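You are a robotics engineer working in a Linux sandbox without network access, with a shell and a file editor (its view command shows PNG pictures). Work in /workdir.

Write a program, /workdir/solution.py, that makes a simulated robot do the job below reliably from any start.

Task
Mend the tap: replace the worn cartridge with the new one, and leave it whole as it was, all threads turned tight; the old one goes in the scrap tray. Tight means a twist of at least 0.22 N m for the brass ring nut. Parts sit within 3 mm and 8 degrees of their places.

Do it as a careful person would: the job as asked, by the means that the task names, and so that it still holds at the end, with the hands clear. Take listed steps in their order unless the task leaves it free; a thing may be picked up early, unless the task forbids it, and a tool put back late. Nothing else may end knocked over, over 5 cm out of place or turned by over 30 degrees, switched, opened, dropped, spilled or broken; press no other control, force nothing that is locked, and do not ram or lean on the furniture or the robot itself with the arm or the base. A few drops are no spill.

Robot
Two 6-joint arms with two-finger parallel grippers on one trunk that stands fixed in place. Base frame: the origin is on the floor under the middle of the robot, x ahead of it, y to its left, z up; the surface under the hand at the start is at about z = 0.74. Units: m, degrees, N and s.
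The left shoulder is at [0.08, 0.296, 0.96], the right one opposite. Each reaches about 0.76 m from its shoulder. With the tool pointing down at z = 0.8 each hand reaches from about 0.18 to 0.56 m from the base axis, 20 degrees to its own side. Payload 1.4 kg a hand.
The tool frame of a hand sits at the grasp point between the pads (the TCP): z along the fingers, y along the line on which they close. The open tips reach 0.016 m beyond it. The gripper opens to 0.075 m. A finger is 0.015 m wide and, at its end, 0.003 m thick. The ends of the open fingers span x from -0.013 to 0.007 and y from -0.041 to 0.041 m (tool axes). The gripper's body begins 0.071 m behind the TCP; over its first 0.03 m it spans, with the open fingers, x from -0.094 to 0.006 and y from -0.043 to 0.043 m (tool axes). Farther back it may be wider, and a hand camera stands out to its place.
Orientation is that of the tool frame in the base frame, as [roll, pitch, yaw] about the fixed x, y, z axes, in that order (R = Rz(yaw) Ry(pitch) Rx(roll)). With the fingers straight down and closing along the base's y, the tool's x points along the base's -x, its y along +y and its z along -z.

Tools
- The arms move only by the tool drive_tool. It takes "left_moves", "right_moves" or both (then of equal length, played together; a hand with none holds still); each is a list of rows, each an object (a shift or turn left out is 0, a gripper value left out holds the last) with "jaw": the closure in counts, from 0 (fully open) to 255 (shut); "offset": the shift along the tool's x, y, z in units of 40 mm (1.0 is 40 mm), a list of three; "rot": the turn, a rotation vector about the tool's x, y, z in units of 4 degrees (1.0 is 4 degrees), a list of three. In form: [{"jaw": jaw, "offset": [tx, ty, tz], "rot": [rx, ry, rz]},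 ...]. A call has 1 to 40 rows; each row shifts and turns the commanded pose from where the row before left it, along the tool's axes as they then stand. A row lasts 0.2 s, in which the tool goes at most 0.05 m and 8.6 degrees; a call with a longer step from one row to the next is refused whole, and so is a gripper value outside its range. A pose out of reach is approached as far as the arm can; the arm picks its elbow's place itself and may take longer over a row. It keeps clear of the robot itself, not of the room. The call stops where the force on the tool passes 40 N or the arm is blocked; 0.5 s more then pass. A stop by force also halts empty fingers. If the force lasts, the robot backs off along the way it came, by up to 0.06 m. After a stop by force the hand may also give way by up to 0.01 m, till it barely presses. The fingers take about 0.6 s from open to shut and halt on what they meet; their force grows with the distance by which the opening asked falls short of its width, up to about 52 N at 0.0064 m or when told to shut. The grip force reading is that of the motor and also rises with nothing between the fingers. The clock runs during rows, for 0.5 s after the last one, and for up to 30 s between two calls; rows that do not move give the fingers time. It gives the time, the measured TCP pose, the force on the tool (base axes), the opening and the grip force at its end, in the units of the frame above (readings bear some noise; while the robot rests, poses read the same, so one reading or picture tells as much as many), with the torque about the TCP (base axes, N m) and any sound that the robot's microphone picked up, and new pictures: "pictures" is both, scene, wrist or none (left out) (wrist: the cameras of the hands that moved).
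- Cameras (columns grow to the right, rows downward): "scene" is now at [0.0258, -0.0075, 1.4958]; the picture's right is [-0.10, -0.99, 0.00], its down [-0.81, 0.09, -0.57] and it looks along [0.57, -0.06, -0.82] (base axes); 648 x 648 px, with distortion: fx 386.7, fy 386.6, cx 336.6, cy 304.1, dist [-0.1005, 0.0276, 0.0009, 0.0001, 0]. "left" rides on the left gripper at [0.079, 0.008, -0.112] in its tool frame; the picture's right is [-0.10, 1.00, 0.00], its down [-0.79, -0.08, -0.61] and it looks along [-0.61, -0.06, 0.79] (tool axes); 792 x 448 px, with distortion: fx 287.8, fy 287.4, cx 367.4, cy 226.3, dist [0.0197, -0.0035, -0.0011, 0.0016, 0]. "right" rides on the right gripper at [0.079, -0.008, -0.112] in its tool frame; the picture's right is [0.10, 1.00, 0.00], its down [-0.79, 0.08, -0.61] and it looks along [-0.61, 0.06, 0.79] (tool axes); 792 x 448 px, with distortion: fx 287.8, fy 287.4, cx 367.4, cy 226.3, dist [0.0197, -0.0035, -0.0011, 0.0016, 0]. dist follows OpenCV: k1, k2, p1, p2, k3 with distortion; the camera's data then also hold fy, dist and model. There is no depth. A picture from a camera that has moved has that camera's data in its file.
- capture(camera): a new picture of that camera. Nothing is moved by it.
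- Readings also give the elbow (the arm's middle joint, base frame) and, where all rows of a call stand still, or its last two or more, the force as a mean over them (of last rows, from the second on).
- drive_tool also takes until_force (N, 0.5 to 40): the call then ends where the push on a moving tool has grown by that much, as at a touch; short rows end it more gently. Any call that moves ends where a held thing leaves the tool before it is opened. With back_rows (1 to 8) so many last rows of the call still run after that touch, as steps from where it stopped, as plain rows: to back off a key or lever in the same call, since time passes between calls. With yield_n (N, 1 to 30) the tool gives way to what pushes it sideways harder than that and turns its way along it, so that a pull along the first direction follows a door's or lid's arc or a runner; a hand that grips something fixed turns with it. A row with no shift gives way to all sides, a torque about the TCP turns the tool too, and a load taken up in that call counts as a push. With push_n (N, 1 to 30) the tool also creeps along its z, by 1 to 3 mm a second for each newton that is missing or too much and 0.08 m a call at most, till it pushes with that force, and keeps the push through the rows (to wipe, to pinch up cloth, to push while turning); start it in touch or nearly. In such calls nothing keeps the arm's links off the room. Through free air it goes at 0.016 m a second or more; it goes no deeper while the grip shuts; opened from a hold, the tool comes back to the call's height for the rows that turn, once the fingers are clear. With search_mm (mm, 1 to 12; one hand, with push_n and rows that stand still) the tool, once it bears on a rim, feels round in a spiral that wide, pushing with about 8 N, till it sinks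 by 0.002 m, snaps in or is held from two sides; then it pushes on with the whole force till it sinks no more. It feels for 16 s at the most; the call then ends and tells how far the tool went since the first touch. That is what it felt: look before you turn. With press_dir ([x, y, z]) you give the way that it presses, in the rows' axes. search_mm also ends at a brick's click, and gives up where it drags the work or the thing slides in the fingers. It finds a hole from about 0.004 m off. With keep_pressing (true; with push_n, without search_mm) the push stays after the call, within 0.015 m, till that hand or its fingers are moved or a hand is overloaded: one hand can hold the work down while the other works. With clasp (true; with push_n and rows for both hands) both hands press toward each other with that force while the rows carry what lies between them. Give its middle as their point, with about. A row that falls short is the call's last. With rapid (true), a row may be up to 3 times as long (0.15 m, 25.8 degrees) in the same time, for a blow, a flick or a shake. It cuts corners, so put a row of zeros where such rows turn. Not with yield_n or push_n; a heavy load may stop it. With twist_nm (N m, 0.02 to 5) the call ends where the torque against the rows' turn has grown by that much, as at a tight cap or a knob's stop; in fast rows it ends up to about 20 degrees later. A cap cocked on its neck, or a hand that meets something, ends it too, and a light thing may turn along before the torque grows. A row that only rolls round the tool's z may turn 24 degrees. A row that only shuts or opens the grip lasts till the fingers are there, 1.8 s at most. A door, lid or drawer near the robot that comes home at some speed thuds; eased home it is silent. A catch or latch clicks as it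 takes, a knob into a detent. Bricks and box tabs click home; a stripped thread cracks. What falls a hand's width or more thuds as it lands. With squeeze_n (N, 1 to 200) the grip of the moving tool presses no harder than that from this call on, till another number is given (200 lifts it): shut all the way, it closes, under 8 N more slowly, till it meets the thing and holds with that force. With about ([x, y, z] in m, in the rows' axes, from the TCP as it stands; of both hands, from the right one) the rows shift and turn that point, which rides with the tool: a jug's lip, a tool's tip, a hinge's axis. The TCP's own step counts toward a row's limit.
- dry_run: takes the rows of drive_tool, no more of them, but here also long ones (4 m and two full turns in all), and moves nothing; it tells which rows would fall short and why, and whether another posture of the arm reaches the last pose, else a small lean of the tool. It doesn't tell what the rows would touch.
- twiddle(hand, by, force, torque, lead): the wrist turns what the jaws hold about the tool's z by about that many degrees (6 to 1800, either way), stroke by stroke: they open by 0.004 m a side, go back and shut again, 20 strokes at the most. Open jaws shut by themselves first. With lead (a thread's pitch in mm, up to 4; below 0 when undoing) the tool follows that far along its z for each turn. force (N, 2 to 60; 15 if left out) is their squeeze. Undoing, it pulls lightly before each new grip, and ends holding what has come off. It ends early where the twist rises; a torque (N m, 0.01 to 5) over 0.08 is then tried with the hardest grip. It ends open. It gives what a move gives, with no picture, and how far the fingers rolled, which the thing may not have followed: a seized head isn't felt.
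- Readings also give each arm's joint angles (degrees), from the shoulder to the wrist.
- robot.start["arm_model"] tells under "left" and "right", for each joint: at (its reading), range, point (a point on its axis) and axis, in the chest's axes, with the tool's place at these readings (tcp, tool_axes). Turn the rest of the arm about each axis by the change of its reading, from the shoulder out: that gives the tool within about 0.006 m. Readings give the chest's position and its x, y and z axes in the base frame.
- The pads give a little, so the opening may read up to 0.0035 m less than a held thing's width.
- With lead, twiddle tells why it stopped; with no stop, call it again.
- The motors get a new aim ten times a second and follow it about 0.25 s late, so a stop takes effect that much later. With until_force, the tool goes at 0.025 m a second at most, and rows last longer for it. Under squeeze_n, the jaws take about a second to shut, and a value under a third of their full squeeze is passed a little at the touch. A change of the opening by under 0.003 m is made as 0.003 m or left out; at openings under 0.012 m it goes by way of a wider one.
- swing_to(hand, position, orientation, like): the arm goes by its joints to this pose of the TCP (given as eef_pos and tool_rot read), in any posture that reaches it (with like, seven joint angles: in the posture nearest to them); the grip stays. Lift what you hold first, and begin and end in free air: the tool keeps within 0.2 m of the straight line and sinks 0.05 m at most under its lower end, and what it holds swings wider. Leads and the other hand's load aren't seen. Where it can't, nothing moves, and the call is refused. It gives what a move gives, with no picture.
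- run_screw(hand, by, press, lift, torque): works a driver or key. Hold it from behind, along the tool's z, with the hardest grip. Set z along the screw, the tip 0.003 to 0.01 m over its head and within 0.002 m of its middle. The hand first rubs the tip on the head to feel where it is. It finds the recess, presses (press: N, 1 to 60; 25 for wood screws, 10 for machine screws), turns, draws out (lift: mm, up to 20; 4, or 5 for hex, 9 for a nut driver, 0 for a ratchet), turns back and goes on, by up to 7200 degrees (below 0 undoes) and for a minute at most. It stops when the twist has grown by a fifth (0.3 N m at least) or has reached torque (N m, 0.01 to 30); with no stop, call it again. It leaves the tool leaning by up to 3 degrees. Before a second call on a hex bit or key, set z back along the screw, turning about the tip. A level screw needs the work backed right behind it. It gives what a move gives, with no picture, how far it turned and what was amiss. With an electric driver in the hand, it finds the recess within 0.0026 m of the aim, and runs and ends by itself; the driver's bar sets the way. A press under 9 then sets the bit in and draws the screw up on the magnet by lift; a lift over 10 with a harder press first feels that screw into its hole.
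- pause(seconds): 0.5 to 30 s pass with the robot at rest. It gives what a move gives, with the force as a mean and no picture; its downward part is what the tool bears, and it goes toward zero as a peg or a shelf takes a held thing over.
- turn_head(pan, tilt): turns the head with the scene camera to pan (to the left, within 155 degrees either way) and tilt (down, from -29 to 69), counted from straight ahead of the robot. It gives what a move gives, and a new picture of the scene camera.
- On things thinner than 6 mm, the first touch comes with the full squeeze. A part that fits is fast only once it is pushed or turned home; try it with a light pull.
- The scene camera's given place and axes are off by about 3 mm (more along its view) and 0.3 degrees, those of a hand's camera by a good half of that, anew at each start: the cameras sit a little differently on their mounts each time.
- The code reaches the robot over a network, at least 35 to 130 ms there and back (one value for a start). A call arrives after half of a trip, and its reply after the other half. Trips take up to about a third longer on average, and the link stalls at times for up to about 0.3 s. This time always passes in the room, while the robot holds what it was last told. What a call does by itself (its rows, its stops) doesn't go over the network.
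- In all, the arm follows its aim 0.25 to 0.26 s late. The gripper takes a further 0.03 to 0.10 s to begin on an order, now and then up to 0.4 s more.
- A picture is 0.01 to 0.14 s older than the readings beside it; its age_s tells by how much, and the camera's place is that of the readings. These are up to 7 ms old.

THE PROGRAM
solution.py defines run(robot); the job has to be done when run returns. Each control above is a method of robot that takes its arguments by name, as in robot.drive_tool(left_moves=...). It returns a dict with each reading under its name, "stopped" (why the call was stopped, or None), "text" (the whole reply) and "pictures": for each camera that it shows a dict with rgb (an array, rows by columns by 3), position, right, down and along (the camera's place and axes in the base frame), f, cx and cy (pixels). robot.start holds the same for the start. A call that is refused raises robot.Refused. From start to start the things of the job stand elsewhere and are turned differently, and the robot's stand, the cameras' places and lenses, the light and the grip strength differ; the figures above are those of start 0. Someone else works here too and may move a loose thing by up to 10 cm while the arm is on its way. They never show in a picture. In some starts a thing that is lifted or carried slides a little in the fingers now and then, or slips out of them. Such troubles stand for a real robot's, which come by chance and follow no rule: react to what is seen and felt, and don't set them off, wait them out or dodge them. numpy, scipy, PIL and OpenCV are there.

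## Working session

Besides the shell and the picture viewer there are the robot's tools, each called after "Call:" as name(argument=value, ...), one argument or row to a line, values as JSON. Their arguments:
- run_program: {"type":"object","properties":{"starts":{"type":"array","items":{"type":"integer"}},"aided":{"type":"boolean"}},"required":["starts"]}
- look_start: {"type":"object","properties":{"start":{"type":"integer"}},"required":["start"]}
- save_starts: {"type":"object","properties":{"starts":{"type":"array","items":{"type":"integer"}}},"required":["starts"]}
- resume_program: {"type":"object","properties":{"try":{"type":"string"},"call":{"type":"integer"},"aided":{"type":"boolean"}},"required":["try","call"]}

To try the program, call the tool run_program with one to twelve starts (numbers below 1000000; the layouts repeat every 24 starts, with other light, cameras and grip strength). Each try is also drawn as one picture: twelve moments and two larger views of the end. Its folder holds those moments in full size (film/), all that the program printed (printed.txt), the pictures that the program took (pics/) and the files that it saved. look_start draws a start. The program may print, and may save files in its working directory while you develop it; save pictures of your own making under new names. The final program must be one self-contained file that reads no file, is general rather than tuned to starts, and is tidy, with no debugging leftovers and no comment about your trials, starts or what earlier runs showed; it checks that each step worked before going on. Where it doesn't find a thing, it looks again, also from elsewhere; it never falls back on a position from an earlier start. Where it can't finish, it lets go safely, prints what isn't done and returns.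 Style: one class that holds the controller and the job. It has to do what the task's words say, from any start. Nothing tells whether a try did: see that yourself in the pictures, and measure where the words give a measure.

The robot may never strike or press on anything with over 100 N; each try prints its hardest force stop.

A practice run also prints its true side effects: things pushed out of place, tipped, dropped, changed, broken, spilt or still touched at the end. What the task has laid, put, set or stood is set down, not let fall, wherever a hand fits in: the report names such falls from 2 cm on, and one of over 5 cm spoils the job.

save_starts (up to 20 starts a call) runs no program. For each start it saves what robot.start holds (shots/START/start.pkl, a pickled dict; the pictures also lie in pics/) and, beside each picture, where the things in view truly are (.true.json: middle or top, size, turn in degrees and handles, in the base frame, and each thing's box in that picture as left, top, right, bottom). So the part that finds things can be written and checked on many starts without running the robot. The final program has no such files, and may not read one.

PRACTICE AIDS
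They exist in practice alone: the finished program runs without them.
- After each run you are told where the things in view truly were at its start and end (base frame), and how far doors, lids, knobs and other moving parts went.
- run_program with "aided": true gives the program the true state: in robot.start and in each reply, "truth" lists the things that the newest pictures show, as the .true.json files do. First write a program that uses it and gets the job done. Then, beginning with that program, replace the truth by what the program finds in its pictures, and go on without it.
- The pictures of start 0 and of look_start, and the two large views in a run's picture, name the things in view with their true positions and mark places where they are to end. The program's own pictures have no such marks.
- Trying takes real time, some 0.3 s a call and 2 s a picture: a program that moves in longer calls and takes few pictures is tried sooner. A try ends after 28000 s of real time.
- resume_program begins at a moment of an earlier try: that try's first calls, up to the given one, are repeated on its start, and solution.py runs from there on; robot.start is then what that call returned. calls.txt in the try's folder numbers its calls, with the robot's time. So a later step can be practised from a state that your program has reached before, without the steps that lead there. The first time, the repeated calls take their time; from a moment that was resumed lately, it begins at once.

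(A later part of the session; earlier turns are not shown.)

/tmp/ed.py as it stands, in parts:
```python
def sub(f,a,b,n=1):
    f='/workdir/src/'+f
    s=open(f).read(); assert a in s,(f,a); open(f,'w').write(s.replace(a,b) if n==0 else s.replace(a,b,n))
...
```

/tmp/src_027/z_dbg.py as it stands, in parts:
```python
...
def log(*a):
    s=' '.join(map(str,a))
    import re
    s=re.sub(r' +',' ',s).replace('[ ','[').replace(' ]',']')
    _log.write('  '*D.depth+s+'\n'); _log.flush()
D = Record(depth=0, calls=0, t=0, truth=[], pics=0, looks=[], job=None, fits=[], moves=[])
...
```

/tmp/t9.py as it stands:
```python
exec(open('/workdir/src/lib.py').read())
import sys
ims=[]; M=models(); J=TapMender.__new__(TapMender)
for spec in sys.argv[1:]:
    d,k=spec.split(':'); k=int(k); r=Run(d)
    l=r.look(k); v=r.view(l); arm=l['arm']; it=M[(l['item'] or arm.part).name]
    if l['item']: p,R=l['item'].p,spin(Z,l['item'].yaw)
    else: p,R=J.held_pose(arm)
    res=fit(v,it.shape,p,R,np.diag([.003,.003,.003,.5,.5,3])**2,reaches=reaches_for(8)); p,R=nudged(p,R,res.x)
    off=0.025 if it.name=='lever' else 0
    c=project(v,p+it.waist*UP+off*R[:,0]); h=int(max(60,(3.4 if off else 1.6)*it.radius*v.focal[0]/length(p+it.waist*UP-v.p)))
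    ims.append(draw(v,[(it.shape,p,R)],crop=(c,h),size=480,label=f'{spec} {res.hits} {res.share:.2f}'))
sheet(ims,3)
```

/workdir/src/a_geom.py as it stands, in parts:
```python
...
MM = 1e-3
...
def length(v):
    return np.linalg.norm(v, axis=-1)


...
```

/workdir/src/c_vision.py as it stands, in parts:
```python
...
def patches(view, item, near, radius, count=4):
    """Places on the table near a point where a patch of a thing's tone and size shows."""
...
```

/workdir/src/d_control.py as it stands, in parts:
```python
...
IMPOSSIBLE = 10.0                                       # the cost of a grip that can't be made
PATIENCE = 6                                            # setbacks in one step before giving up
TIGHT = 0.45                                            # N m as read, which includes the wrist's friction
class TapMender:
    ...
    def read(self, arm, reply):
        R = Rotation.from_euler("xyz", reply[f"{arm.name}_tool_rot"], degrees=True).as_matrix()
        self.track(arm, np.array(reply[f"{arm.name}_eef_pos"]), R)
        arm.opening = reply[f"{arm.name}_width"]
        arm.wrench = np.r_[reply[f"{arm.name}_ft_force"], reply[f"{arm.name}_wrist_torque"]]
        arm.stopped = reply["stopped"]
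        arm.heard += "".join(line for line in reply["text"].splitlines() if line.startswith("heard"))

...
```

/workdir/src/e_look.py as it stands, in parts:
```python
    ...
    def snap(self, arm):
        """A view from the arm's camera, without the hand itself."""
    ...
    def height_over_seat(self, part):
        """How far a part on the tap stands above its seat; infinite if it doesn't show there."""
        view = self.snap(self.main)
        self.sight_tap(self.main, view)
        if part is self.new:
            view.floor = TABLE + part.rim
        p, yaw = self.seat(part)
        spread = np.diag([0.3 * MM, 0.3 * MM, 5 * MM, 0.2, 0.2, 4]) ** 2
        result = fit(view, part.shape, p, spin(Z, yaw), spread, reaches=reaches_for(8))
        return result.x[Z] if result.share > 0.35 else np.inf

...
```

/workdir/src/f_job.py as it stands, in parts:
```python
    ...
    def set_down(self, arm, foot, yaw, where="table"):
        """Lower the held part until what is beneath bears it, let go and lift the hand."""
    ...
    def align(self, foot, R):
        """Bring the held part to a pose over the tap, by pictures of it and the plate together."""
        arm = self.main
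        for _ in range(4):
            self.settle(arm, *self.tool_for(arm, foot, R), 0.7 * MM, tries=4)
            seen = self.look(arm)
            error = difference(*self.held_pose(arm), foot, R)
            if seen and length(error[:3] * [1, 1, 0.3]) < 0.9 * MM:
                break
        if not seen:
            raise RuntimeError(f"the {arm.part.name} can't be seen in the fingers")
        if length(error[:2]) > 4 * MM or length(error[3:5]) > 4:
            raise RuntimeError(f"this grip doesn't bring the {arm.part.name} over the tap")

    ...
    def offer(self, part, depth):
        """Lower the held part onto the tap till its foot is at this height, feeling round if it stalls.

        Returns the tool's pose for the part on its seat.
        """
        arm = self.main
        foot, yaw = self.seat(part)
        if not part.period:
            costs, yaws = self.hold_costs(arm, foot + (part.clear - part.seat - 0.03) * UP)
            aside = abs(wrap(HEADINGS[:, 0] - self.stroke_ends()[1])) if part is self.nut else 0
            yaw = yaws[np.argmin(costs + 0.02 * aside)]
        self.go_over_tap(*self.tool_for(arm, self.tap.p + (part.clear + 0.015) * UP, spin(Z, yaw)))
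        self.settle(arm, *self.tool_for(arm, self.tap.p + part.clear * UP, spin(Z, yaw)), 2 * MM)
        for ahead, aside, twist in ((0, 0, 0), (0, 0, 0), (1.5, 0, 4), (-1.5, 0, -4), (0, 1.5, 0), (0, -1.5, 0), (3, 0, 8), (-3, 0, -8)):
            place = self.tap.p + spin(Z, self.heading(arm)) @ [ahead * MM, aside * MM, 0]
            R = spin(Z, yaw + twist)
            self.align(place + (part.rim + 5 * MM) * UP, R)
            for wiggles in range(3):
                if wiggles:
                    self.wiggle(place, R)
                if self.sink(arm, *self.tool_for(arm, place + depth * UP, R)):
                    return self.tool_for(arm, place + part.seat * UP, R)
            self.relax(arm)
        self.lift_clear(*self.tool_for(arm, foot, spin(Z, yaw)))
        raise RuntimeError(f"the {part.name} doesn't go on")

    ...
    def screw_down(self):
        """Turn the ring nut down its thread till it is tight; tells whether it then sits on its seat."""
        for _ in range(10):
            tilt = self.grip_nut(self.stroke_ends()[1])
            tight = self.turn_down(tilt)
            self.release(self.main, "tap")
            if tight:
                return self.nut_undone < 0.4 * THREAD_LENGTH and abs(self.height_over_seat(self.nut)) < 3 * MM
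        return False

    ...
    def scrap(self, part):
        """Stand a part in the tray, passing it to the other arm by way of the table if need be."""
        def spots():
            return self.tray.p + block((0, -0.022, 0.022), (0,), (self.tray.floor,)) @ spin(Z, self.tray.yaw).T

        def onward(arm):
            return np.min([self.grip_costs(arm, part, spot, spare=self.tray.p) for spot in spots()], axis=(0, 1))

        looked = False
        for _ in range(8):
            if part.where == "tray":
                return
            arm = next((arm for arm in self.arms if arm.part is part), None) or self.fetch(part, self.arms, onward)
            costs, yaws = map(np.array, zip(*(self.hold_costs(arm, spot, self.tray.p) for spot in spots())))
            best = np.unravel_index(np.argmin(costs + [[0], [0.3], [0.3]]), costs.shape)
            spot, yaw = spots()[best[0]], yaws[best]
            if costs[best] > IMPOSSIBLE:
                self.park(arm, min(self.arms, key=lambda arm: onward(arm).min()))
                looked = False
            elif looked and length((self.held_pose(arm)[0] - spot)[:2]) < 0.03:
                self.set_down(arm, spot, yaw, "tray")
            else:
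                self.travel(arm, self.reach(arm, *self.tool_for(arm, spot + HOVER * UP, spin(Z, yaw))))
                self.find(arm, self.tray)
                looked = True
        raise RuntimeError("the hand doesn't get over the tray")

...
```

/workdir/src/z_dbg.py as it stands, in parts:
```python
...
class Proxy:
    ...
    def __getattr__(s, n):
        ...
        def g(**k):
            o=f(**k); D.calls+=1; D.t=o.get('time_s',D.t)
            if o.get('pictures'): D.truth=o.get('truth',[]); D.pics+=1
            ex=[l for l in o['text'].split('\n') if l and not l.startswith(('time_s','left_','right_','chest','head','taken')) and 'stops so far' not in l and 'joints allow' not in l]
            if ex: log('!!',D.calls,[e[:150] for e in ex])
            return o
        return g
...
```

```bash
cd /workdir/src; python3 - <<'E'
exec(open('/tmp/ed.py').read())
sub('e_look.py',"if result.share > 0.35 else np.inf","if result.share > 0.2 else np.inf")
sub('f_job.py',"        for _ in range(10):\n            tilt = self.grip_nut","        for _ in range(14):\n            tilt = self.grip_nut")
sub('f_job.py',"if length(error[:2]) > 4 * MM or","if length(error[:2]) > 7 * MM or")
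sub('f_job.py',"""        for ahead, aside, twist in ((0, 0, 0), (0, 0, 0), (1.5, 0, 4), (-1.5, 0, -4), (0, 1.5, 0), (0, -1.5, 0), (3, 0, 8), (-3, 0, -8)):
""","""        for ahead, aside, twist in OFFERS:
""")
sub('d_control.py',"PATIENCE =","""OFFERS = [(0, 0, 0), (0, 0, 0), (1.5, 0, 4), (-1.5, 0, -4), (0, 2, 0), (0, -2, 0),
          (3, 0, 8), (-3, 0, -8)]                       # mm ahead, mm aside and twist of each try at a fit
PATIENCE =""")
sub('f_job.py',"""        looked = False
        for _ in range(8):
            if part.where == "tray":
                return
""","""        looked = False
        for _ in range(8):
""")
sub('f_job.py',"""                self.set_down(arm, spot, yaw, "tray")
""","""                self.set_down(arm, spot, yaw, "lost")
                if not len(patches(self.snap(arm), part, spot, 0.02)):
                    raise RuntimeError(f"the {part.name} doesn't show in the tray")
                part.where = "tray"
                return
""")
E
cat >> /tmp/x.py <<'E'
E
python3 - <<'E'
s=open('/workdir/src/z_dbg.py').read()
s=s.replace("            if ex: log('!!',D.calls,[e[:150] for e in ex])","            if ex: log('!!',D.calls,[e[:150] for e in ex])\n            if 'left the tool' in o['text']: log('SLIP',D.calls,[o[k] for k in ('left_eef_pos','right_eef_pos')])")
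open('/workdir/src/z_dbg.py','w').write(s)
E
./mk.sh
```

```text
(no output)
```

Call:
run_program(
  starts=[24,25,27,30,32,34,35,36,38,40,42,43],
  aided=true,
)

```text
start 24: the program ran to its end; ended at 319 s after 203 calls; force stops 0; side effects: none; picture: runs/034_start24/film.png
truly, at the start (base frame, m): new cartridge middle [0.59, 0.044, 0.773], turned 65.0 degrees; chrome dome middle [0.49, 0.2, 0.832], turned -90.0 degrees; tap lever middle [0.49, 0.168, 0.871], turned -90.0 degrees; scrap tray top [0.5, -0.272, 0.744], turned -105.0 degrees; scrap tray middle [0.5, -0.272, 0.755], turned -105.0 degrees; 60 mm tile wedge middle [0.305, -0.41, 0.746], turned -99.0 degrees
truly, at the end (base frame, m): new cartridge middle [0.59, 0.044, 0.773], turned 65.0 degrees; brass ring nut middle [0.367, 0.477, 0.753], turned -83.0 degrees; chrome dome middle [0.336, 0.077, 0.757], turned -100.0 degrees; tap lever middle [0.442, 0.376, 0.757], turned 10.0 degrees; worn cartridge middle [0.314, -0.001, 0.757], turned 90.0 degrees; scrap tray top [0.5, -0.272, 0.744], turned -105.0 degrees; 60 mm tile wedge middle [0.305, -0.41, 0.746], turned -99.0 degrees
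#169 Setback while scrapping the worn cartridge: the worn cartridge slipped out of the fingers
#193 Setback while scrapping the worn cartridge: no grip suits the worn cartridge
#195 Setback while scrapping the worn cartridge: no grip suits the worn cartridge
#197 Setback while scrapping the worn cartridge: no grip suits the worn cartridge
#199 Setback while scrapping the worn cartridge: no grip suits the worn cartridge
#201 Setback while scrapping the worn cartridge: no grip suits the worn cartridge
#203 Not done: scrapping the worn cartridge; fitting the new cartridge; fitting the ring nut; fitting the dome; fitting the lever

start 25: the program ran to its end; ended at 634 s after 427 calls; force stops 0; side effects: none; picture: runs/034_start25/film.png
truly, at the start (base frame, m): new cartridge middle [0.37, -0.139, 0.773], turned -38.0 degrees; chrome dome middle [0.49, 0.2, 0.832], turned -90.0 degrees; tap lever middle [0.49, 0.168, 0.871], turned -90.0 degrees; scrap tray top [0.553, -0.171, 0.744], turned -129.0 degrees; 60 mm tile wedge middle [0.305, -0.41, 0.746], turned -99.0 degrees; scrap tray middle [0.553, -0.171, 0.755], turned -129.0 degrees
truly, at the end (base frame, m): new cartridge middle [0.488, 0.2, 0.838], turned -90.0 degrees; brass ring nut middle [0.49, 0.2, 0.83], turned -36.0 degrees; chrome dome middle [0.49, 0.2, 0.832], turned -71.0 degrees; tap lever middle [0.49, 0.168, 0.871], turned -90.0 degrees; worn cartridge middle [0.55, -0.168, 0.777], turned 107.0 degrees; scrap tray top [0.553, -0.171, 0.744], turned -129.0 degrees; 60 mm tile wedge middle [0.305, -0.41, 0.746], turned -99.0 degrees
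#427 The tap is mended.

start 27: the program ran to its end; ended at 642 s after 442 calls; force stops 0; side effects: none; picture: runs/034_start27/film.png
truly, at the start (base frame, m): new cartridge middle [0.574, -0.128, 0.773], turned 159.0 degrees; chrome dome middle [0.49, 0.25, 0.832], turned -90.0 degrees; tap lever middle [0.49, 0.218, 0.871], turned -90.0 degrees; scrap tray top [0.412, -0.284, 0.744], turned -91.0 degrees; scrap tray middle [0.412, -0.284, 0.755], turned -91.0 degrees; 60 mm tile wedge middle [0.305, -0.36, 0.746], turned -99.0 degrees; leaflet middle [0.752, -0.056, 0.873], turned -100.0 degrees
truly, at the end (base frame, m): new cartridge middle [0.488, 0.25, 0.838], turned -90.0 degrees; brass ring nut middle [0.49, 0.25, 0.83], turned -38.0 degrees; chrome dome middle [0.49, 0.25, 0.832], turned -71.0 degrees; tap lever middle [0.49, 0.218, 0.871], turned -90.0 degrees; worn cartridge middle [0.416, -0.286, 0.777], turned 160.0 degrees; scrap tray top [0.412, -0.284, 0.744], turned -91.0 degrees; 60 mm tile wedge middle [0.305, -0.36, 0.746], turned -99.0 degrees
#442 The tap is mended.

start 30: the program ran to its end; ended at 571 s after 385 calls; force stops 0; side effects: none; picture: runs/034_start30/film.png
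truly, at the start (base frame, m): new cartridge middle [0.337, 0.238, 0.773], turned -105.0 degrees; chrome dome middle [0.49, 0.3, 0.832], turned -90.0 degrees; tap lever middle [0.49, 0.268, 0.871], turned -90.0 degrees; scrap tray top [0.438, -0.14, 0.744], turned -68.0 degrees; 60 mm tile wedge middle [0.305, -0.31, 0.746], turned -99.0 degrees; scrap tray middle [0.438, -0.14, 0.755], turned -68.0 degrees
truly, at the end (base frame, m): new cartridge middle [0.488, 0.299, 0.838], turned -91.0 degrees; brass ring nut middle [0.49, 0.3, 0.83], turned -48.0 degrees; chrome dome middle [0.49, 0.3, 0.832], turned -63.0 degrees; tap lever middle [0.492, 0.267, 0.871], turned -86.0 degrees; worn cartridge middle [0.437, -0.143, 0.777], turned 168.0 degrees; scrap tray top [0.438, -0.14, 0.744], turned -68.0 degrees; 60 mm tile wedge middle [0.305, -0.31, 0.746], turned -99.0 degrees
#385 The tap is mended.

start 32: the program ran to its end; ended at 625 s after 459 calls; force stops 0; side effects: none; picture: runs/034_start32/film.png
truly, at the start (base frame, m): new cartridge middle [0.605, -0.048, 0.773], turned -107.0 degrees; chrome dome middle [0.49, 0.25, 0.832], turned -90.0 degrees; tap lever middle [0.49, 0.218, 0.871], turned -90.0 degrees; scrap tray top [0.604, -0.241, 0.744], turned -59.0 degrees; 60 mm tile wedge middle [0.305, -0.36, 0.746], turned -99.0 degrees; scrap tray middle [0.604, -0.241, 0.755], turned -59.0 degrees
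truly, at the end (base frame, m): new cartridge middle [0.488, 0.25, 0.838], turned -91.0 degrees; brass ring nut middle [0.49, 0.25, 0.83], turned -32.0 degrees; chrome dome middle [0.49, 0.25, 0.832], turned -9.0 degrees; tap lever middle [0.49, 0.218, 0.871], turned -90.0 degrees; worn cartridge middle [0.595, -0.219, 0.777], turned 150.0 degrees; scrap tray top [0.604, -0.241, 0.744], turned -59.0 degrees; 60 mm tile wedge middle [0.305, -0.36, 0.746], turned -99.0 degrees
#232 Setback while fitting the new cartridge: the new cartridge can't be seen in the fingers
#459 The tap is mended.

start 34: the program ran to its end; ended at 626 s after 436 calls; force stops 0; side effects: none; picture: runs/034_start34/film.png
truly, at the start (base frame, m): new cartridge middle [0.474, -0.022, 0.773], turned -94.0 degrees; chrome dome middle [0.49, 0.25, 0.832], turned -90.0 degrees; tap lever middle [0.49, 0.218, 0.871], turned -90.0 degrees; scrap tray top [0.629, -0.278, 0.744], turned -78.0 degrees; 60 mm tile wedge middle [0.305, -0.36, 0.746], turned -99.0 degrees; scrap tray middle [0.629, -0.278, 0.755], turned -78.0 degrees
truly, at the end (base frame, m): new cartridge middle [0.489, 0.25, 0.838], turned -91.0 degrees; brass ring nut middle [0.49, 0.25, 0.83], turned -30.0 degrees; chrome dome middle [0.49, 0.25, 0.832], turned -69.0 degrees; tap lever middle [0.49, 0.218, 0.871], turned -89.0 degrees; worn cartridge middle [0.633, -0.277, 0.777], turned 159.0 degrees; scrap tray top [0.629, -0.278, 0.744], turned -78.0 degrees; 60 mm tile wedge middle [0.305, -0.36, 0.746], turned -99.0 degrees
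#436 The tap is mended.

start 35: the program ran to its end; ended at 628 s after 480 calls; force stops 0; side effects: none; picture: runs/034_start35/film.png
truly, at the start (base frame, m): new cartridge middle [0.517, -0.02, 0.773], turned 38.0 degrees; chrome dome middle [0.49, 0.35, 0.832], turned -90.0 degrees; tap lever middle [0.49, 0.318, 0.871], turned -90.0 degrees; scrap tray top [0.324, 0.037, 0.744], turned -103.0 degrees; 60 mm tile wedge middle [0.305, -0.26, 0.746], turned -99.0 degrees; scrap tray middle [0.324, 0.037, 0.755], turned -103.0 degrees
truly, at the end (base frame, m): new cartridge middle [0.489, 0.351, 0.838], turned -90.0 degrees; brass ring nut middle [0.49, 0.35, 0.83], turned -38.0 degrees; chrome dome middle [0.49, 0.35, 0.832], turned -110.0 degrees; tap lever middle [0.488, 0.318, 0.871], turned -93.0 degrees; worn cartridge middle [0.323, 0.036, 0.777], turned -140.0 degrees; scrap tray top [0.324, 0.037, 0.744], turned -103.0 degrees
#480 The tap is mended.

start 36: the program ran to its end; ended at 550 s after 366 calls; force stops 0; side effects: none; picture: runs/034_start36/film.png
truly, at the start (base frame, m): new cartridge middle [0.488, 0.003, 0.773], turned -64.0 degrees; chrome dome middle [0.49, 0.3, 0.832], turned -90.0 degrees; tap lever middle [0.49, 0.268, 0.871], turned -90.0 degrees; scrap tray top [0.534, -0.126, 0.744], turned 87.0 degrees; 60 mm tile wedge middle [0.305, -0.31, 0.746], turned -99.0 degrees; scrap tray middle [0.534, -0.126, 0.755], turned 87.0 degrees
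truly, at the end (base frame, m): new cartridge middle [0.488, 0.3, 0.838], turned -90.0 degrees; brass ring nut middle [0.49, 0.3, 0.83], turned -36.0 degrees; chrome dome middle [0.49, 0.3, 0.832], turned -49.0 degrees; tap lever middle [0.49, 0.268, 0.871], turned -90.0 degrees; worn cartridge middle [0.546, -0.125, 0.777], turned -112.0 degrees; scrap tray top [0.534, -0.126, 0.744], turned 87.0 degrees; 60 mm tile wedge middle [0.305, -0.31, 0.746], turned -99.0 degrees
#366 The tap is mended.

start 38: the program ran to its end; ended at 688 s after 488 calls; force stops 0; side effects: none; picture: runs/034_start38/film.png
truly, at the start (base frame, m): new cartridge middle [0.542, -0.054, 0.773], turned 64.0 degrees; chrome dome middle [0.49, 0.2, 0.832], turned -90.0 degrees; tap lever middle [0.49, 0.167, 0.871], turned -90.0 degrees; scrap tray top [0.603, -0.209, 0.744], turned -4.0 degrees; 60 mm tile wedge middle [0.305, -0.41, 0.746], turned -99.0 degrees
truly, at the end (base frame, m): new cartridge middle [0.488, 0.2, 0.838], turned -91.0 degrees; brass ring nut middle [0.49, 0.2, 0.83], turned -31.0 degrees; chrome dome middle [0.49, 0.2, 0.832], turned -77.0 degrees; tap lever middle [0.49, 0.167, 0.871], turned -89.0 degrees; worn cartridge middle [0.58, -0.215, 0.777], turned -10.0 degrees; scrap tray top [0.603, -0.209, 0.744], turned -4.0 degrees; 60 mm tile wedge middle [0.305, -0.41, 0.746], turned -99.0 degrees
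#488 The tap is mended.

start 40: the program ran to its end; ended at 697 s after 489 calls; force stops 0; side effects: none; picture: runs/034_start40/film.png
truly, at the start (base frame, m): new cartridge middle [0.475, -0.171, 0.773], turned -64.0 degrees; chrome dome middle [0.49, 0.25, 0.832], turned -90.0 degrees; tap lever middle [0.49, 0.218, 0.871], turned -90.0 degrees; scrap tray top [0.442, -0.299, 0.744], turned -80.0 degrees; scrap tray middle [0.442, -0.299, 0.755], turned -80.0 degrees; 60 mm tile wedge middle [0.305, -0.36, 0.746], turned -99.0 degrees
truly, at the end (base frame, m): new cartridge middle [0.489, 0.25, 0.838], turned -90.0 degrees; brass ring nut middle [0.49, 0.25, 0.83], turned -27.0 degrees; chrome dome middle [0.49, 0.25, 0.832], turned -70.0 degrees; tap lever middle [0.493, 0.218, 0.871], turned -85.0 degrees; worn cartridge middle [0.444, -0.296, 0.777], turned 160.0 degrees; scrap tray top [0.442, -0.299, 0.744], turned -80.0 degrees; 60 mm tile wedge middle [0.305, -0.36, 0.746], turned -99.0 degrees
#220 Setback while fitting the new cartridge: the new cartridge can't be seen in the fingers
#489 The tap is mended.

start 42: the program ran to its end; ended at 536 s after 367 calls; force stops 0; side effects: none; picture: runs/034_start42/film.png
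truly, at the start (base frame, m): new cartridge middle [0.539, 0.038, 0.773], turned 75.0 degrees; chrome dome middle [0.49, 0.35, 0.832], turned -90.0 degrees; tap lever middle [0.49, 0.318, 0.871], turned -90.0 degrees; scrap tray top [0.378, -0.091, 0.744], turned -92.0 degrees; 60 mm tile wedge middle [0.305, -0.26, 0.746], turned -99.0 degrees; scrap tray middle [0.378, -0.091, 0.755], turned -92.0 degrees
truly, at the end (base frame, m): new cartridge middle [0.489, 0.35, 0.838], turned -89.0 degrees; chrome dome middle [0.49, 0.35, 0.832], turned -122.0 degrees; tap lever middle [0.49, 0.318, 0.871], turned -90.0 degrees; worn cartridge middle [0.379, -0.064, 0.777], turned -150.0 degrees; scrap tray top [0.378, -0.091, 0.744], turned -92.0 degrees
#367 The tap is mended.

start 43: the program ran to its end; ended at 626 s after 424 calls; force stops 0; side effects: none; picture: runs/034_start43/film.png
truly, at the start (base frame, m): new cartridge middle [0.542, 0.05, 0.773], turned 124.0 degrees; chrome dome middle [0.49, 0.25, 0.832], turned -90.0 degrees; tap lever middle [0.49, 0.218, 0.871], turned -90.0 degrees; scrap tray top [0.609, -0.251, 0.744], turned -106.0 degrees; 60 mm tile wedge middle [0.305, -0.36, 0.746], turned -99.0 degrees; scrap tray middle [0.609, -0.251, 0.755], turned -106.0 degrees
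truly, at the end (base frame, m): new cartridge middle [0.488, 0.25, 0.838], turned -90.0 degrees; brass ring nut middle [0.49, 0.25, 0.83], turned -26.0 degrees; chrome dome middle [0.49, 0.25, 0.832], turned -60.0 degrees; tap lever middle [0.49, 0.218, 0.871], turned -90.0 degrees; worn cartridge middle [0.611, -0.251, 0.777], turned 150.0 degrees; scrap tray top [0.609, -0.251, 0.744], turned -106.0 degrees; 60 mm tile wedge middle [0.305, -0.36, 0.746], turned -99.0 degrees
#424 The tap is mended.
```

```bash
cd /workdir; n=$(grep -n SLIP runs/034_start24/log.txt | head -1 | cut -d: -f1); sed -n "$((n-16)),$((n+26))p" runs/034_start24/log.txt | sed 's/ lead\[.*//; s/ off \[.*//' | cut -c1-190
```

```text
      rise(left,0.115) #157 t233.8 l p[-231.7 -227.8 114.1] h-60 tl3.8,0.3 w58.3 F[-0.6 1. -1.3] Tz-0.03
  travel(left) #158 t240.4 l p[-445. 357.9 254.8] h96 tl6.9,-0.5 w58.3 F[0.2 0.3 1.1] Tz-0.02
  > calibrate(right,1) #158 t240.4
    travel(right) #159 t247.7 r p[-85.6 -80.8 155.4] h51 tl29.9,0.6 w75.0 F[-6.6 -8.7 -2.] Tz0.05
    sight_tap(right) pic 31 True [(82, 0.71), (83, 0.72)] x [0.1 0. 0.1 -0. 0. -0.] p [-80.2 -82.8 149.1]
  > pick(right,worn cartridge) #160 t247.7
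    travel(right,0.058) #161 t251.0 r p[-230.7 -226.9 112.4] h60 tl5.2,0.0 w58.0 F[0.6 -1. 1.4] Tz-0.02
    > find(right,worn cartridge) #161 t251.0
      sight_thing(worn cartridge,0.13,right) pic 32 True [(30, 0.86)] [-232. -225.4 0.] 0 ERR [0.3 -1.6 0.] yaw 0.0 tilt 0.0/0
    settle(right,0.0025) True #163 t252.2 r p[-230.3 -224.3 90.] h60 tl4.9,-0.1 w58.0 F[0.5 1.2 1.8] Tz0.04
    sight_thing(worn cartridge,0,right) pic 33 True [(35, 0.88)] [-232.8 -225.6 0.] 2 ERR [-0.5 -1.9 0.] yaw 0.0 tilt 0.0/0
    settle(right,0.0015) True #165 t253.7 r p[-232.3 -224.9 41.4] h60 tl4.9,-0.1 w58.0 F[1.1 -1.1 2.4] Tz0.06
    sight_thing(worn cartridge,0,right) pic 34 True [(48, 0.91)] [-233.4 -225.9 0.] 4 ERR [-1. -2.1 0.] yaw 0.0 tilt 0.0/0
    settle(right) True #167 t254.6 r p[-232.6 -225. 39.5] h60 tl5.1,-0.0 w58.0 F[2.1 1.4 -0.2] Tz-0.07
    grasp(right,worn cartridge) #168 t256.3 r p[-232.4 -225.2 39.3] h60 tl5.1,-0.1 w36.3 F[1. 1.4 1.5] Tz0.00
    !! 169 ['stopped in row 5 (right hand): the held thing left the tool; the commanded pose is now the measured one']
    SLIP 169 [[0.0341, 0.5669, 0.9993], [0.2567, -0.022, 0.8553]]
PRINT Setback while scrapping the worn cartridge: the worn cartridge slipped out of the fingers
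> recover() #169 t257.9
  rise(left,0.168) #170 t258.6 l p[-445.1 357.4 253.7] h96 tl6.7,-0.5 w58.3 F[-0.1 -0.2 -0.5] Tz0.04
  rise(right,0.168) #172 t261.2 r p[-233.8 -227.7 166.4] h60 tl4.5,-0.1 w58.0 F[-0.3 -0.6 -1.2] Tz0.04
  > find(right,worn cartridge) #172 t261.2
    sight_thing(worn cartridge,0.13,right) pic 35 False [(10, 0.37)]
    travel(right) #174 t262.6 r p[-240.8 -223.3 173.] h60 tl-5.2,-0.1 w58.0 F[-2.2 -4.5 -0.3] Tz0.01
    sight_thing(worn cartridge,0.22,right) pic 36 False [(8, 0.36)]
    travel(right) #176 t265.4 r p[-229.1 -242.9 175.9] h120 tl0.4,-0.7 w58.0 F[1.6 3. -0.2] Tz-0.01
    sight_thing(worn cartridge,0.22,right) pic 37 False [(10, 0.42)]
    travel(right) #178 t270.5 r p[-252. -218. 169.1] h-10 tl-0.7,-0.8 w58.0 F[-4.3 -4. -2.] Tz0.06
    sight_thing(worn cartridge,0.22,right) pic 38 True [(15, 0.6)] [-194.8 -203.7 0.] -0 ERR [-17.8 -2.7 9.] yaw 0.0 tilt 0.0/90
> scrap(worn cartridge) #179 t270.5
  > pick(right,worn cartridge) #179 t270.5
    travel(right,0.058) #180 t273.8 r p[-192.1 -202.2 115.9] h50 tl5.4,-0.2 w58.0 F[-3.1 -4.4 0.7] Tz-0.02
    > find(right,worn cartridge) #180 t273.8
      sight_thing(worn cartridge,0.13,right) pic 39 False [(14, 0.39)]
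      travel(right) #182 t275.6 r p[-211.5 -210.5 176.2] h50 tl0.7,0.3 w58.0 F[-2.1 -3.5 -1.1] Tz0.01
      sight_thing(worn cartridge,0.22,right) pic 40 False [(10, 0.43)]
      travel(right) #184 t278.9 r p[-190.9 -220.6 174.9] h120 tl-0.0,-0.5 w58.0 F[1.9 2.9 0.9] Tz-0.01
      sight_thing(worn cartridge,0.22,right) pic 41 False [(9, 0.39)]
      travel(right) #186 t283.9 r p[-214.5 -194.7 168.7] h-10 tl-0.7,-0.9 w58.0 F[-2.8 -2.9 -1.3] Tz0.08
      sight_thing(worn cartridge,0.22,right) pic 42 False [(13, 0.54)]
      travel(right) #188 t290.1 r p[-179.8 -216.9 175.7] h160 tl-0.4,-0.6 w58.0 F[2.8 2.2 1.4] Tz-0.02
      sight_thing(worn cartridge,0.22,right) pic 43 False [(10, 0.4)]
      travel(right) #190 t297.4 r p[-202. -186. 169.7] h-50 tl-0.2,-0.9 w58.0 F[0.9 0.5 1.1] Tz0.04
```

```bash
cd /workdir; for s in 32 40; do echo == $s; awk '/put_on\(new/{f=1} /PRINT Setback/{if(f) exit} f' runs/034_start$s/log.txt | grep -E "sight_thing|sight_held|> (pick|park)|grasp" | sed 's/ lead\[.*//; s/ off \[.*//' | cut -c1-170 | head -24; done; src/pv 0.62 3 034_start24:35,36,38,39,42,43
```

```text
== 32
  > pick(left,new cartridge) #188 t284.0
      sight_thing(new cartridge,0.13,left) pic 38 True [(75, 0.82), (75, 0.82)] [128.2 -301.5 0.] 163 ERR [12.2 -3.2 0.] yaw 0.3 tilt 0.0/0
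    sight_thing(new cartridge,0,left) pic 39 True [(103, 0.9), (102, 0.89)] [123.5 -298.7 0.] 163 ERR [7.5 -0.4 0.] yaw 0.3 tilt 0.0/0
    sight_thing(new cartridge,0,left) pic 40 True [(84, 0.72), (86, 0.74)] [121. -298.8 0.] 163 ERR [5.1 -0.5 0.] yaw -0.2 tilt 0.0/0
    grasp(left,new cartridge) #207 t304.9 l p[123. -299.8 41.9] h-20 tl45.4,-0.3 w33.8 F[0.3 -1. 0.] Tz0.00
    sight_held(left) pic 41 True [(63, 0.62)] hold [29.3 -0.9 27.4] x [0.7 -1.2 1.8 -0.6 0.1 0.5] ERR [6.5 0.2 3.4] yaw 0.3 tilt 0.5/1
    sight_held(left) pic 42 True [(60, 0.6)] hold [29.3 -0.9 27.7] x [1.2 -0.9 1.6 -0.5 0.1 0.5] ERR [1.3 1. -0.6] yaw -0.2 tilt 1.0/1
      sight_held(left) pic 43 True [(64, 0.64)] hold [29.2 -0.9 27.6] x [1.2 -0.9 1.7 -0.5 0.5 0.5] ERR [1.8 0.1 -1.] yaw -0.3 tilt 0.3/1
      sight_held(left) pic 44 True [(65, 0.65)] hold [29.3 -0.8 27.2] x [0.9 -0.9 2. -0.4 0.4 0.4] ERR [2.1 1.5 -0.4] yaw 0.2 tilt 0.4/1
      sight_held(left) pic 45 True [(65, 0.65)] hold [29.3 -0.8 27.4] x [1. -0.9 1.8 -0.4 0.4 0.5] ERR [2. 0.5 0.1] yaw -0.2 tilt 0.2/1
      sight_held(left) pic 46 True [(64, 0.63)] hold [29.3 -0.7 27.3] x [0.9 -0.8 1.9 -0.5 0.4 0.6] ERR [1.4 0.5 -0.5] yaw 0.3 tilt 0.2/1
== 40
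  > pick(left,new cartridge) #184 t286.8
      sight_thing(new cartridge,0.13,left) pic 37 True [(48, 0.67), (51, 0.7)] [-6.7 -423.4 0.] -149 ERR [7.4 -2.8 0.] yaw 4.8 tilt 0.0/0
    sight_thing(new cartridge,0,left) pic 38 True [(62, 0.64), (72, 0.73)] [-12.8 -422.2 0.] -154 ERR [1.3 -1.6 0.] yaw 0.3 tilt 0.0/0
    sight_thing(new cartridge,0,left) pic 39 False [(52, 0.44), (53, 0.46)]
    grasp(left,new cartridge) #200 t307.3 l p[-11.9 -424.3 42.8] h-10 tl50.0,-0.3 w32.1 F[-0.2 0.6 0.2] Tz0.03
    sight_held(left) pic 40 False [(47, 0.45)] hold [33.6 0. 26.5] x [-2.2 0.7 1.6 -0.6 -0.9 -0.] ERR [0.7 -1.2 1.4] yaw 0.3 tilt 0.8/1
    sight_held(left) pic 41 False [(44, 0.42)] hold [33.6 0. 26.5] x [-1.4 1.4 1.6 -0.9 -0.1 0.2] ERR [3.8 -1.5 -3.1] yaw -0.1 tilt 0.7/1
      sight_held(left) pic 42 False [(35, 0.34)] hold [33.6 0. 26.5] x [-2.2 2.8 2. 1.9 -1.9 -2.4] ERR [3.1 -2. -3.3] yaw -0.2 tilt 0.1/1
      sight_held(left) pic 43 False [(36, 0.35)] hold [33.6 0. 26.5] x [-2.5 2.9 2.1 1.3 -1.6 -1.9] ERR [3.1 -1.3 -2.3] yaw -0.0 tilt 0.1/1
      sight_held(left) pic 44 False [(41, 0.39)] hold [33.6 0. 26.5] x [-1.6 1.8 1.6 -0.1 -0.8 -0.7] ERR [4.1 -1.1 -3.2] yaw 0.5 tilt 0.3/0
      sight_held(left) pic 45 False [(33, 0.32)] hold [33.6 0. 26.5] x [-2.1 2.5 1.8 0.9 -1.3 -1.5] ERR [3.4 -1. -2.7] yaw 0.7 tilt 0.3/1
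```

View /tmp/m.png

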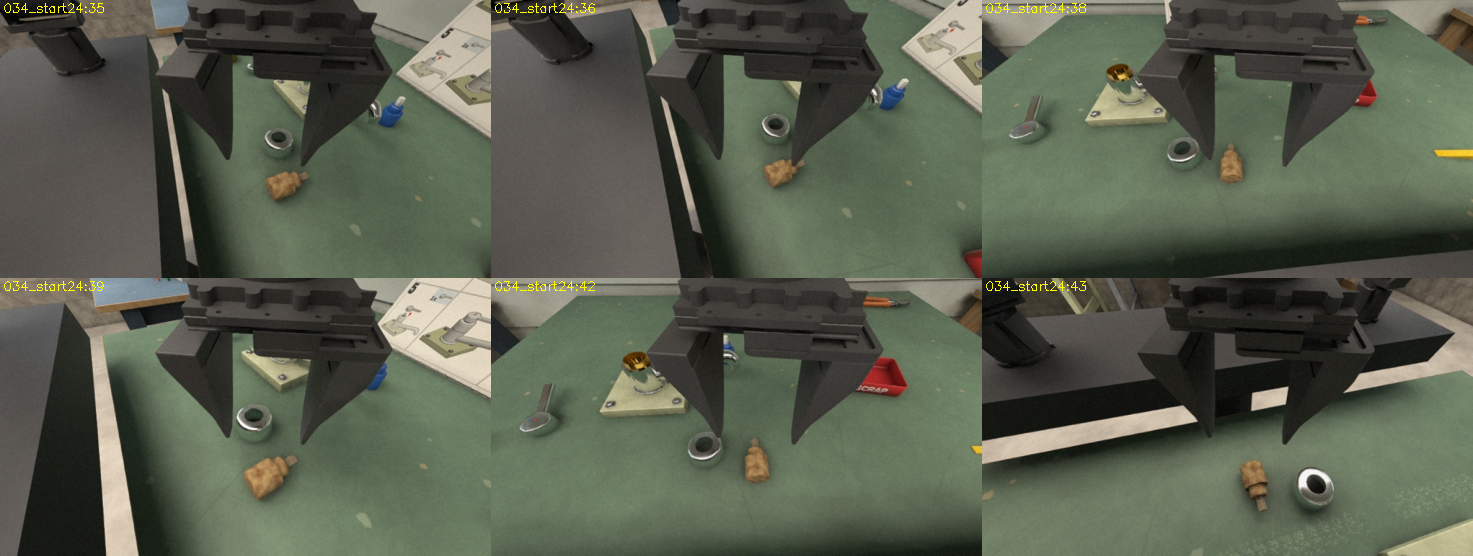

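```bash
cd /workdir;  awk '/put_on\(new/{f=1} /PRINT Setback/{if(f) exit} f' runs/034_start32/log.txt | tail -16 | sed 's/ lead\[.*//; s/ off \[.*//' | cut -c1-170; python3 /tmp/t9.py 034_start32:43 034_start40:39 034_start40:42
```

```text
      settle(left,0.0007) False #217 t315.3 l p[2.6 -0.7 132.1] h-3 tl45.6,0.1 w33.8 F[0.6 -0.4 -0.8] Tz-0.01
      sight_held(left) pic 43 True [(64, 0.64)] hold [29.2 -0.9 27.6] x [1.2 -0.9 1.7 -0.5 0.5 0.5] ERR [1.8 0.1 -1.] yaw -0.3 tilt 0.3/1
      sight_tap(left) pic 43 False [(32, 0.53)] x [1.2 1. -0.3 0.3 -0.1 0.] p [2.5 -1.1 132.2]
       held at [1.8 -1.9 92.] ERR [1.8 0.1 -1.] yaw -0.3 tilt 0.3/1
      settle(left,0.0007) False #222 t318.5 l p[1.6 2.1 131.8] h-3 tl46.1,0.4 w33.8 F[1.1 -0.8 -0.1] Tz-0.01
      sight_held(left) pic 44 True [(65, 0.65)] hold [29.3 -0.8 27.2] x [0.9 -0.9 2. -0.4 0.4 0.4] ERR [2.1 1.5 -0.4] yaw 0.2 tilt 0.4/1
      sight_tap(left) pic 44 False [(31, 0.53)] x [1.1 2.3 -0.1 0.6 -0.1 0.1] p [1.9 2.1 131.6]
       held at [1.1 1.5 91.6] ERR [2.1 1.5 -0.4] yaw 0.2 tilt 0.4/1
      settle(left,0.0007) False #227 t321.9 l p[1.8 -0.5 131.2] h-3 tl45.9,0.1 w33.8 F[3.3 -0.7 -0.3] Tz-0.01
      sight_held(left) pic 45 True [(65, 0.65)] hold [29.3 -0.8 27.4] x [1. -0.9 1.8 -0.4 0.4 0.5] ERR [2. 0.5 0.1] yaw -0.2 tilt 0.2/1
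      sight_tap(left) pic 45 True [(35, 0.58)] x [1.3 1. -0.2 0.3 -0.1 -0.] p [1. -1.2 131.1]
       held at [0.2 -2.2 91.] ERR [1.2 -0.2 -0.] yaw -0.2 tilt 0.4/1
      settle(left,0.0007) True #231 t324.4 l p[0.6 1.2 129.7] h-3 tl45.7,0.1 w33.8 F[-2.2 0.8 -0.3] Tz0.06
      sight_held(left) pic 46 True [(64, 0.63)] hold [29.3 -0.7 27.3] x [0.9 -0.8 1.9 -0.5 0.4 0.6] ERR [1.4 0.5 -0.5] yaw 0.3 tilt 0.2/1
      sight_tap(left) pic 46 False [(33, 0.54)] x [-0.1 0.3 -0.4 0.1 0.1 -0.] p [0.3 1.1 129.5]
       held at [-0.6 0.5 89.5] ERR [1.4 0.5 -0.5] yaw 0.3 tilt 0.2/1
```

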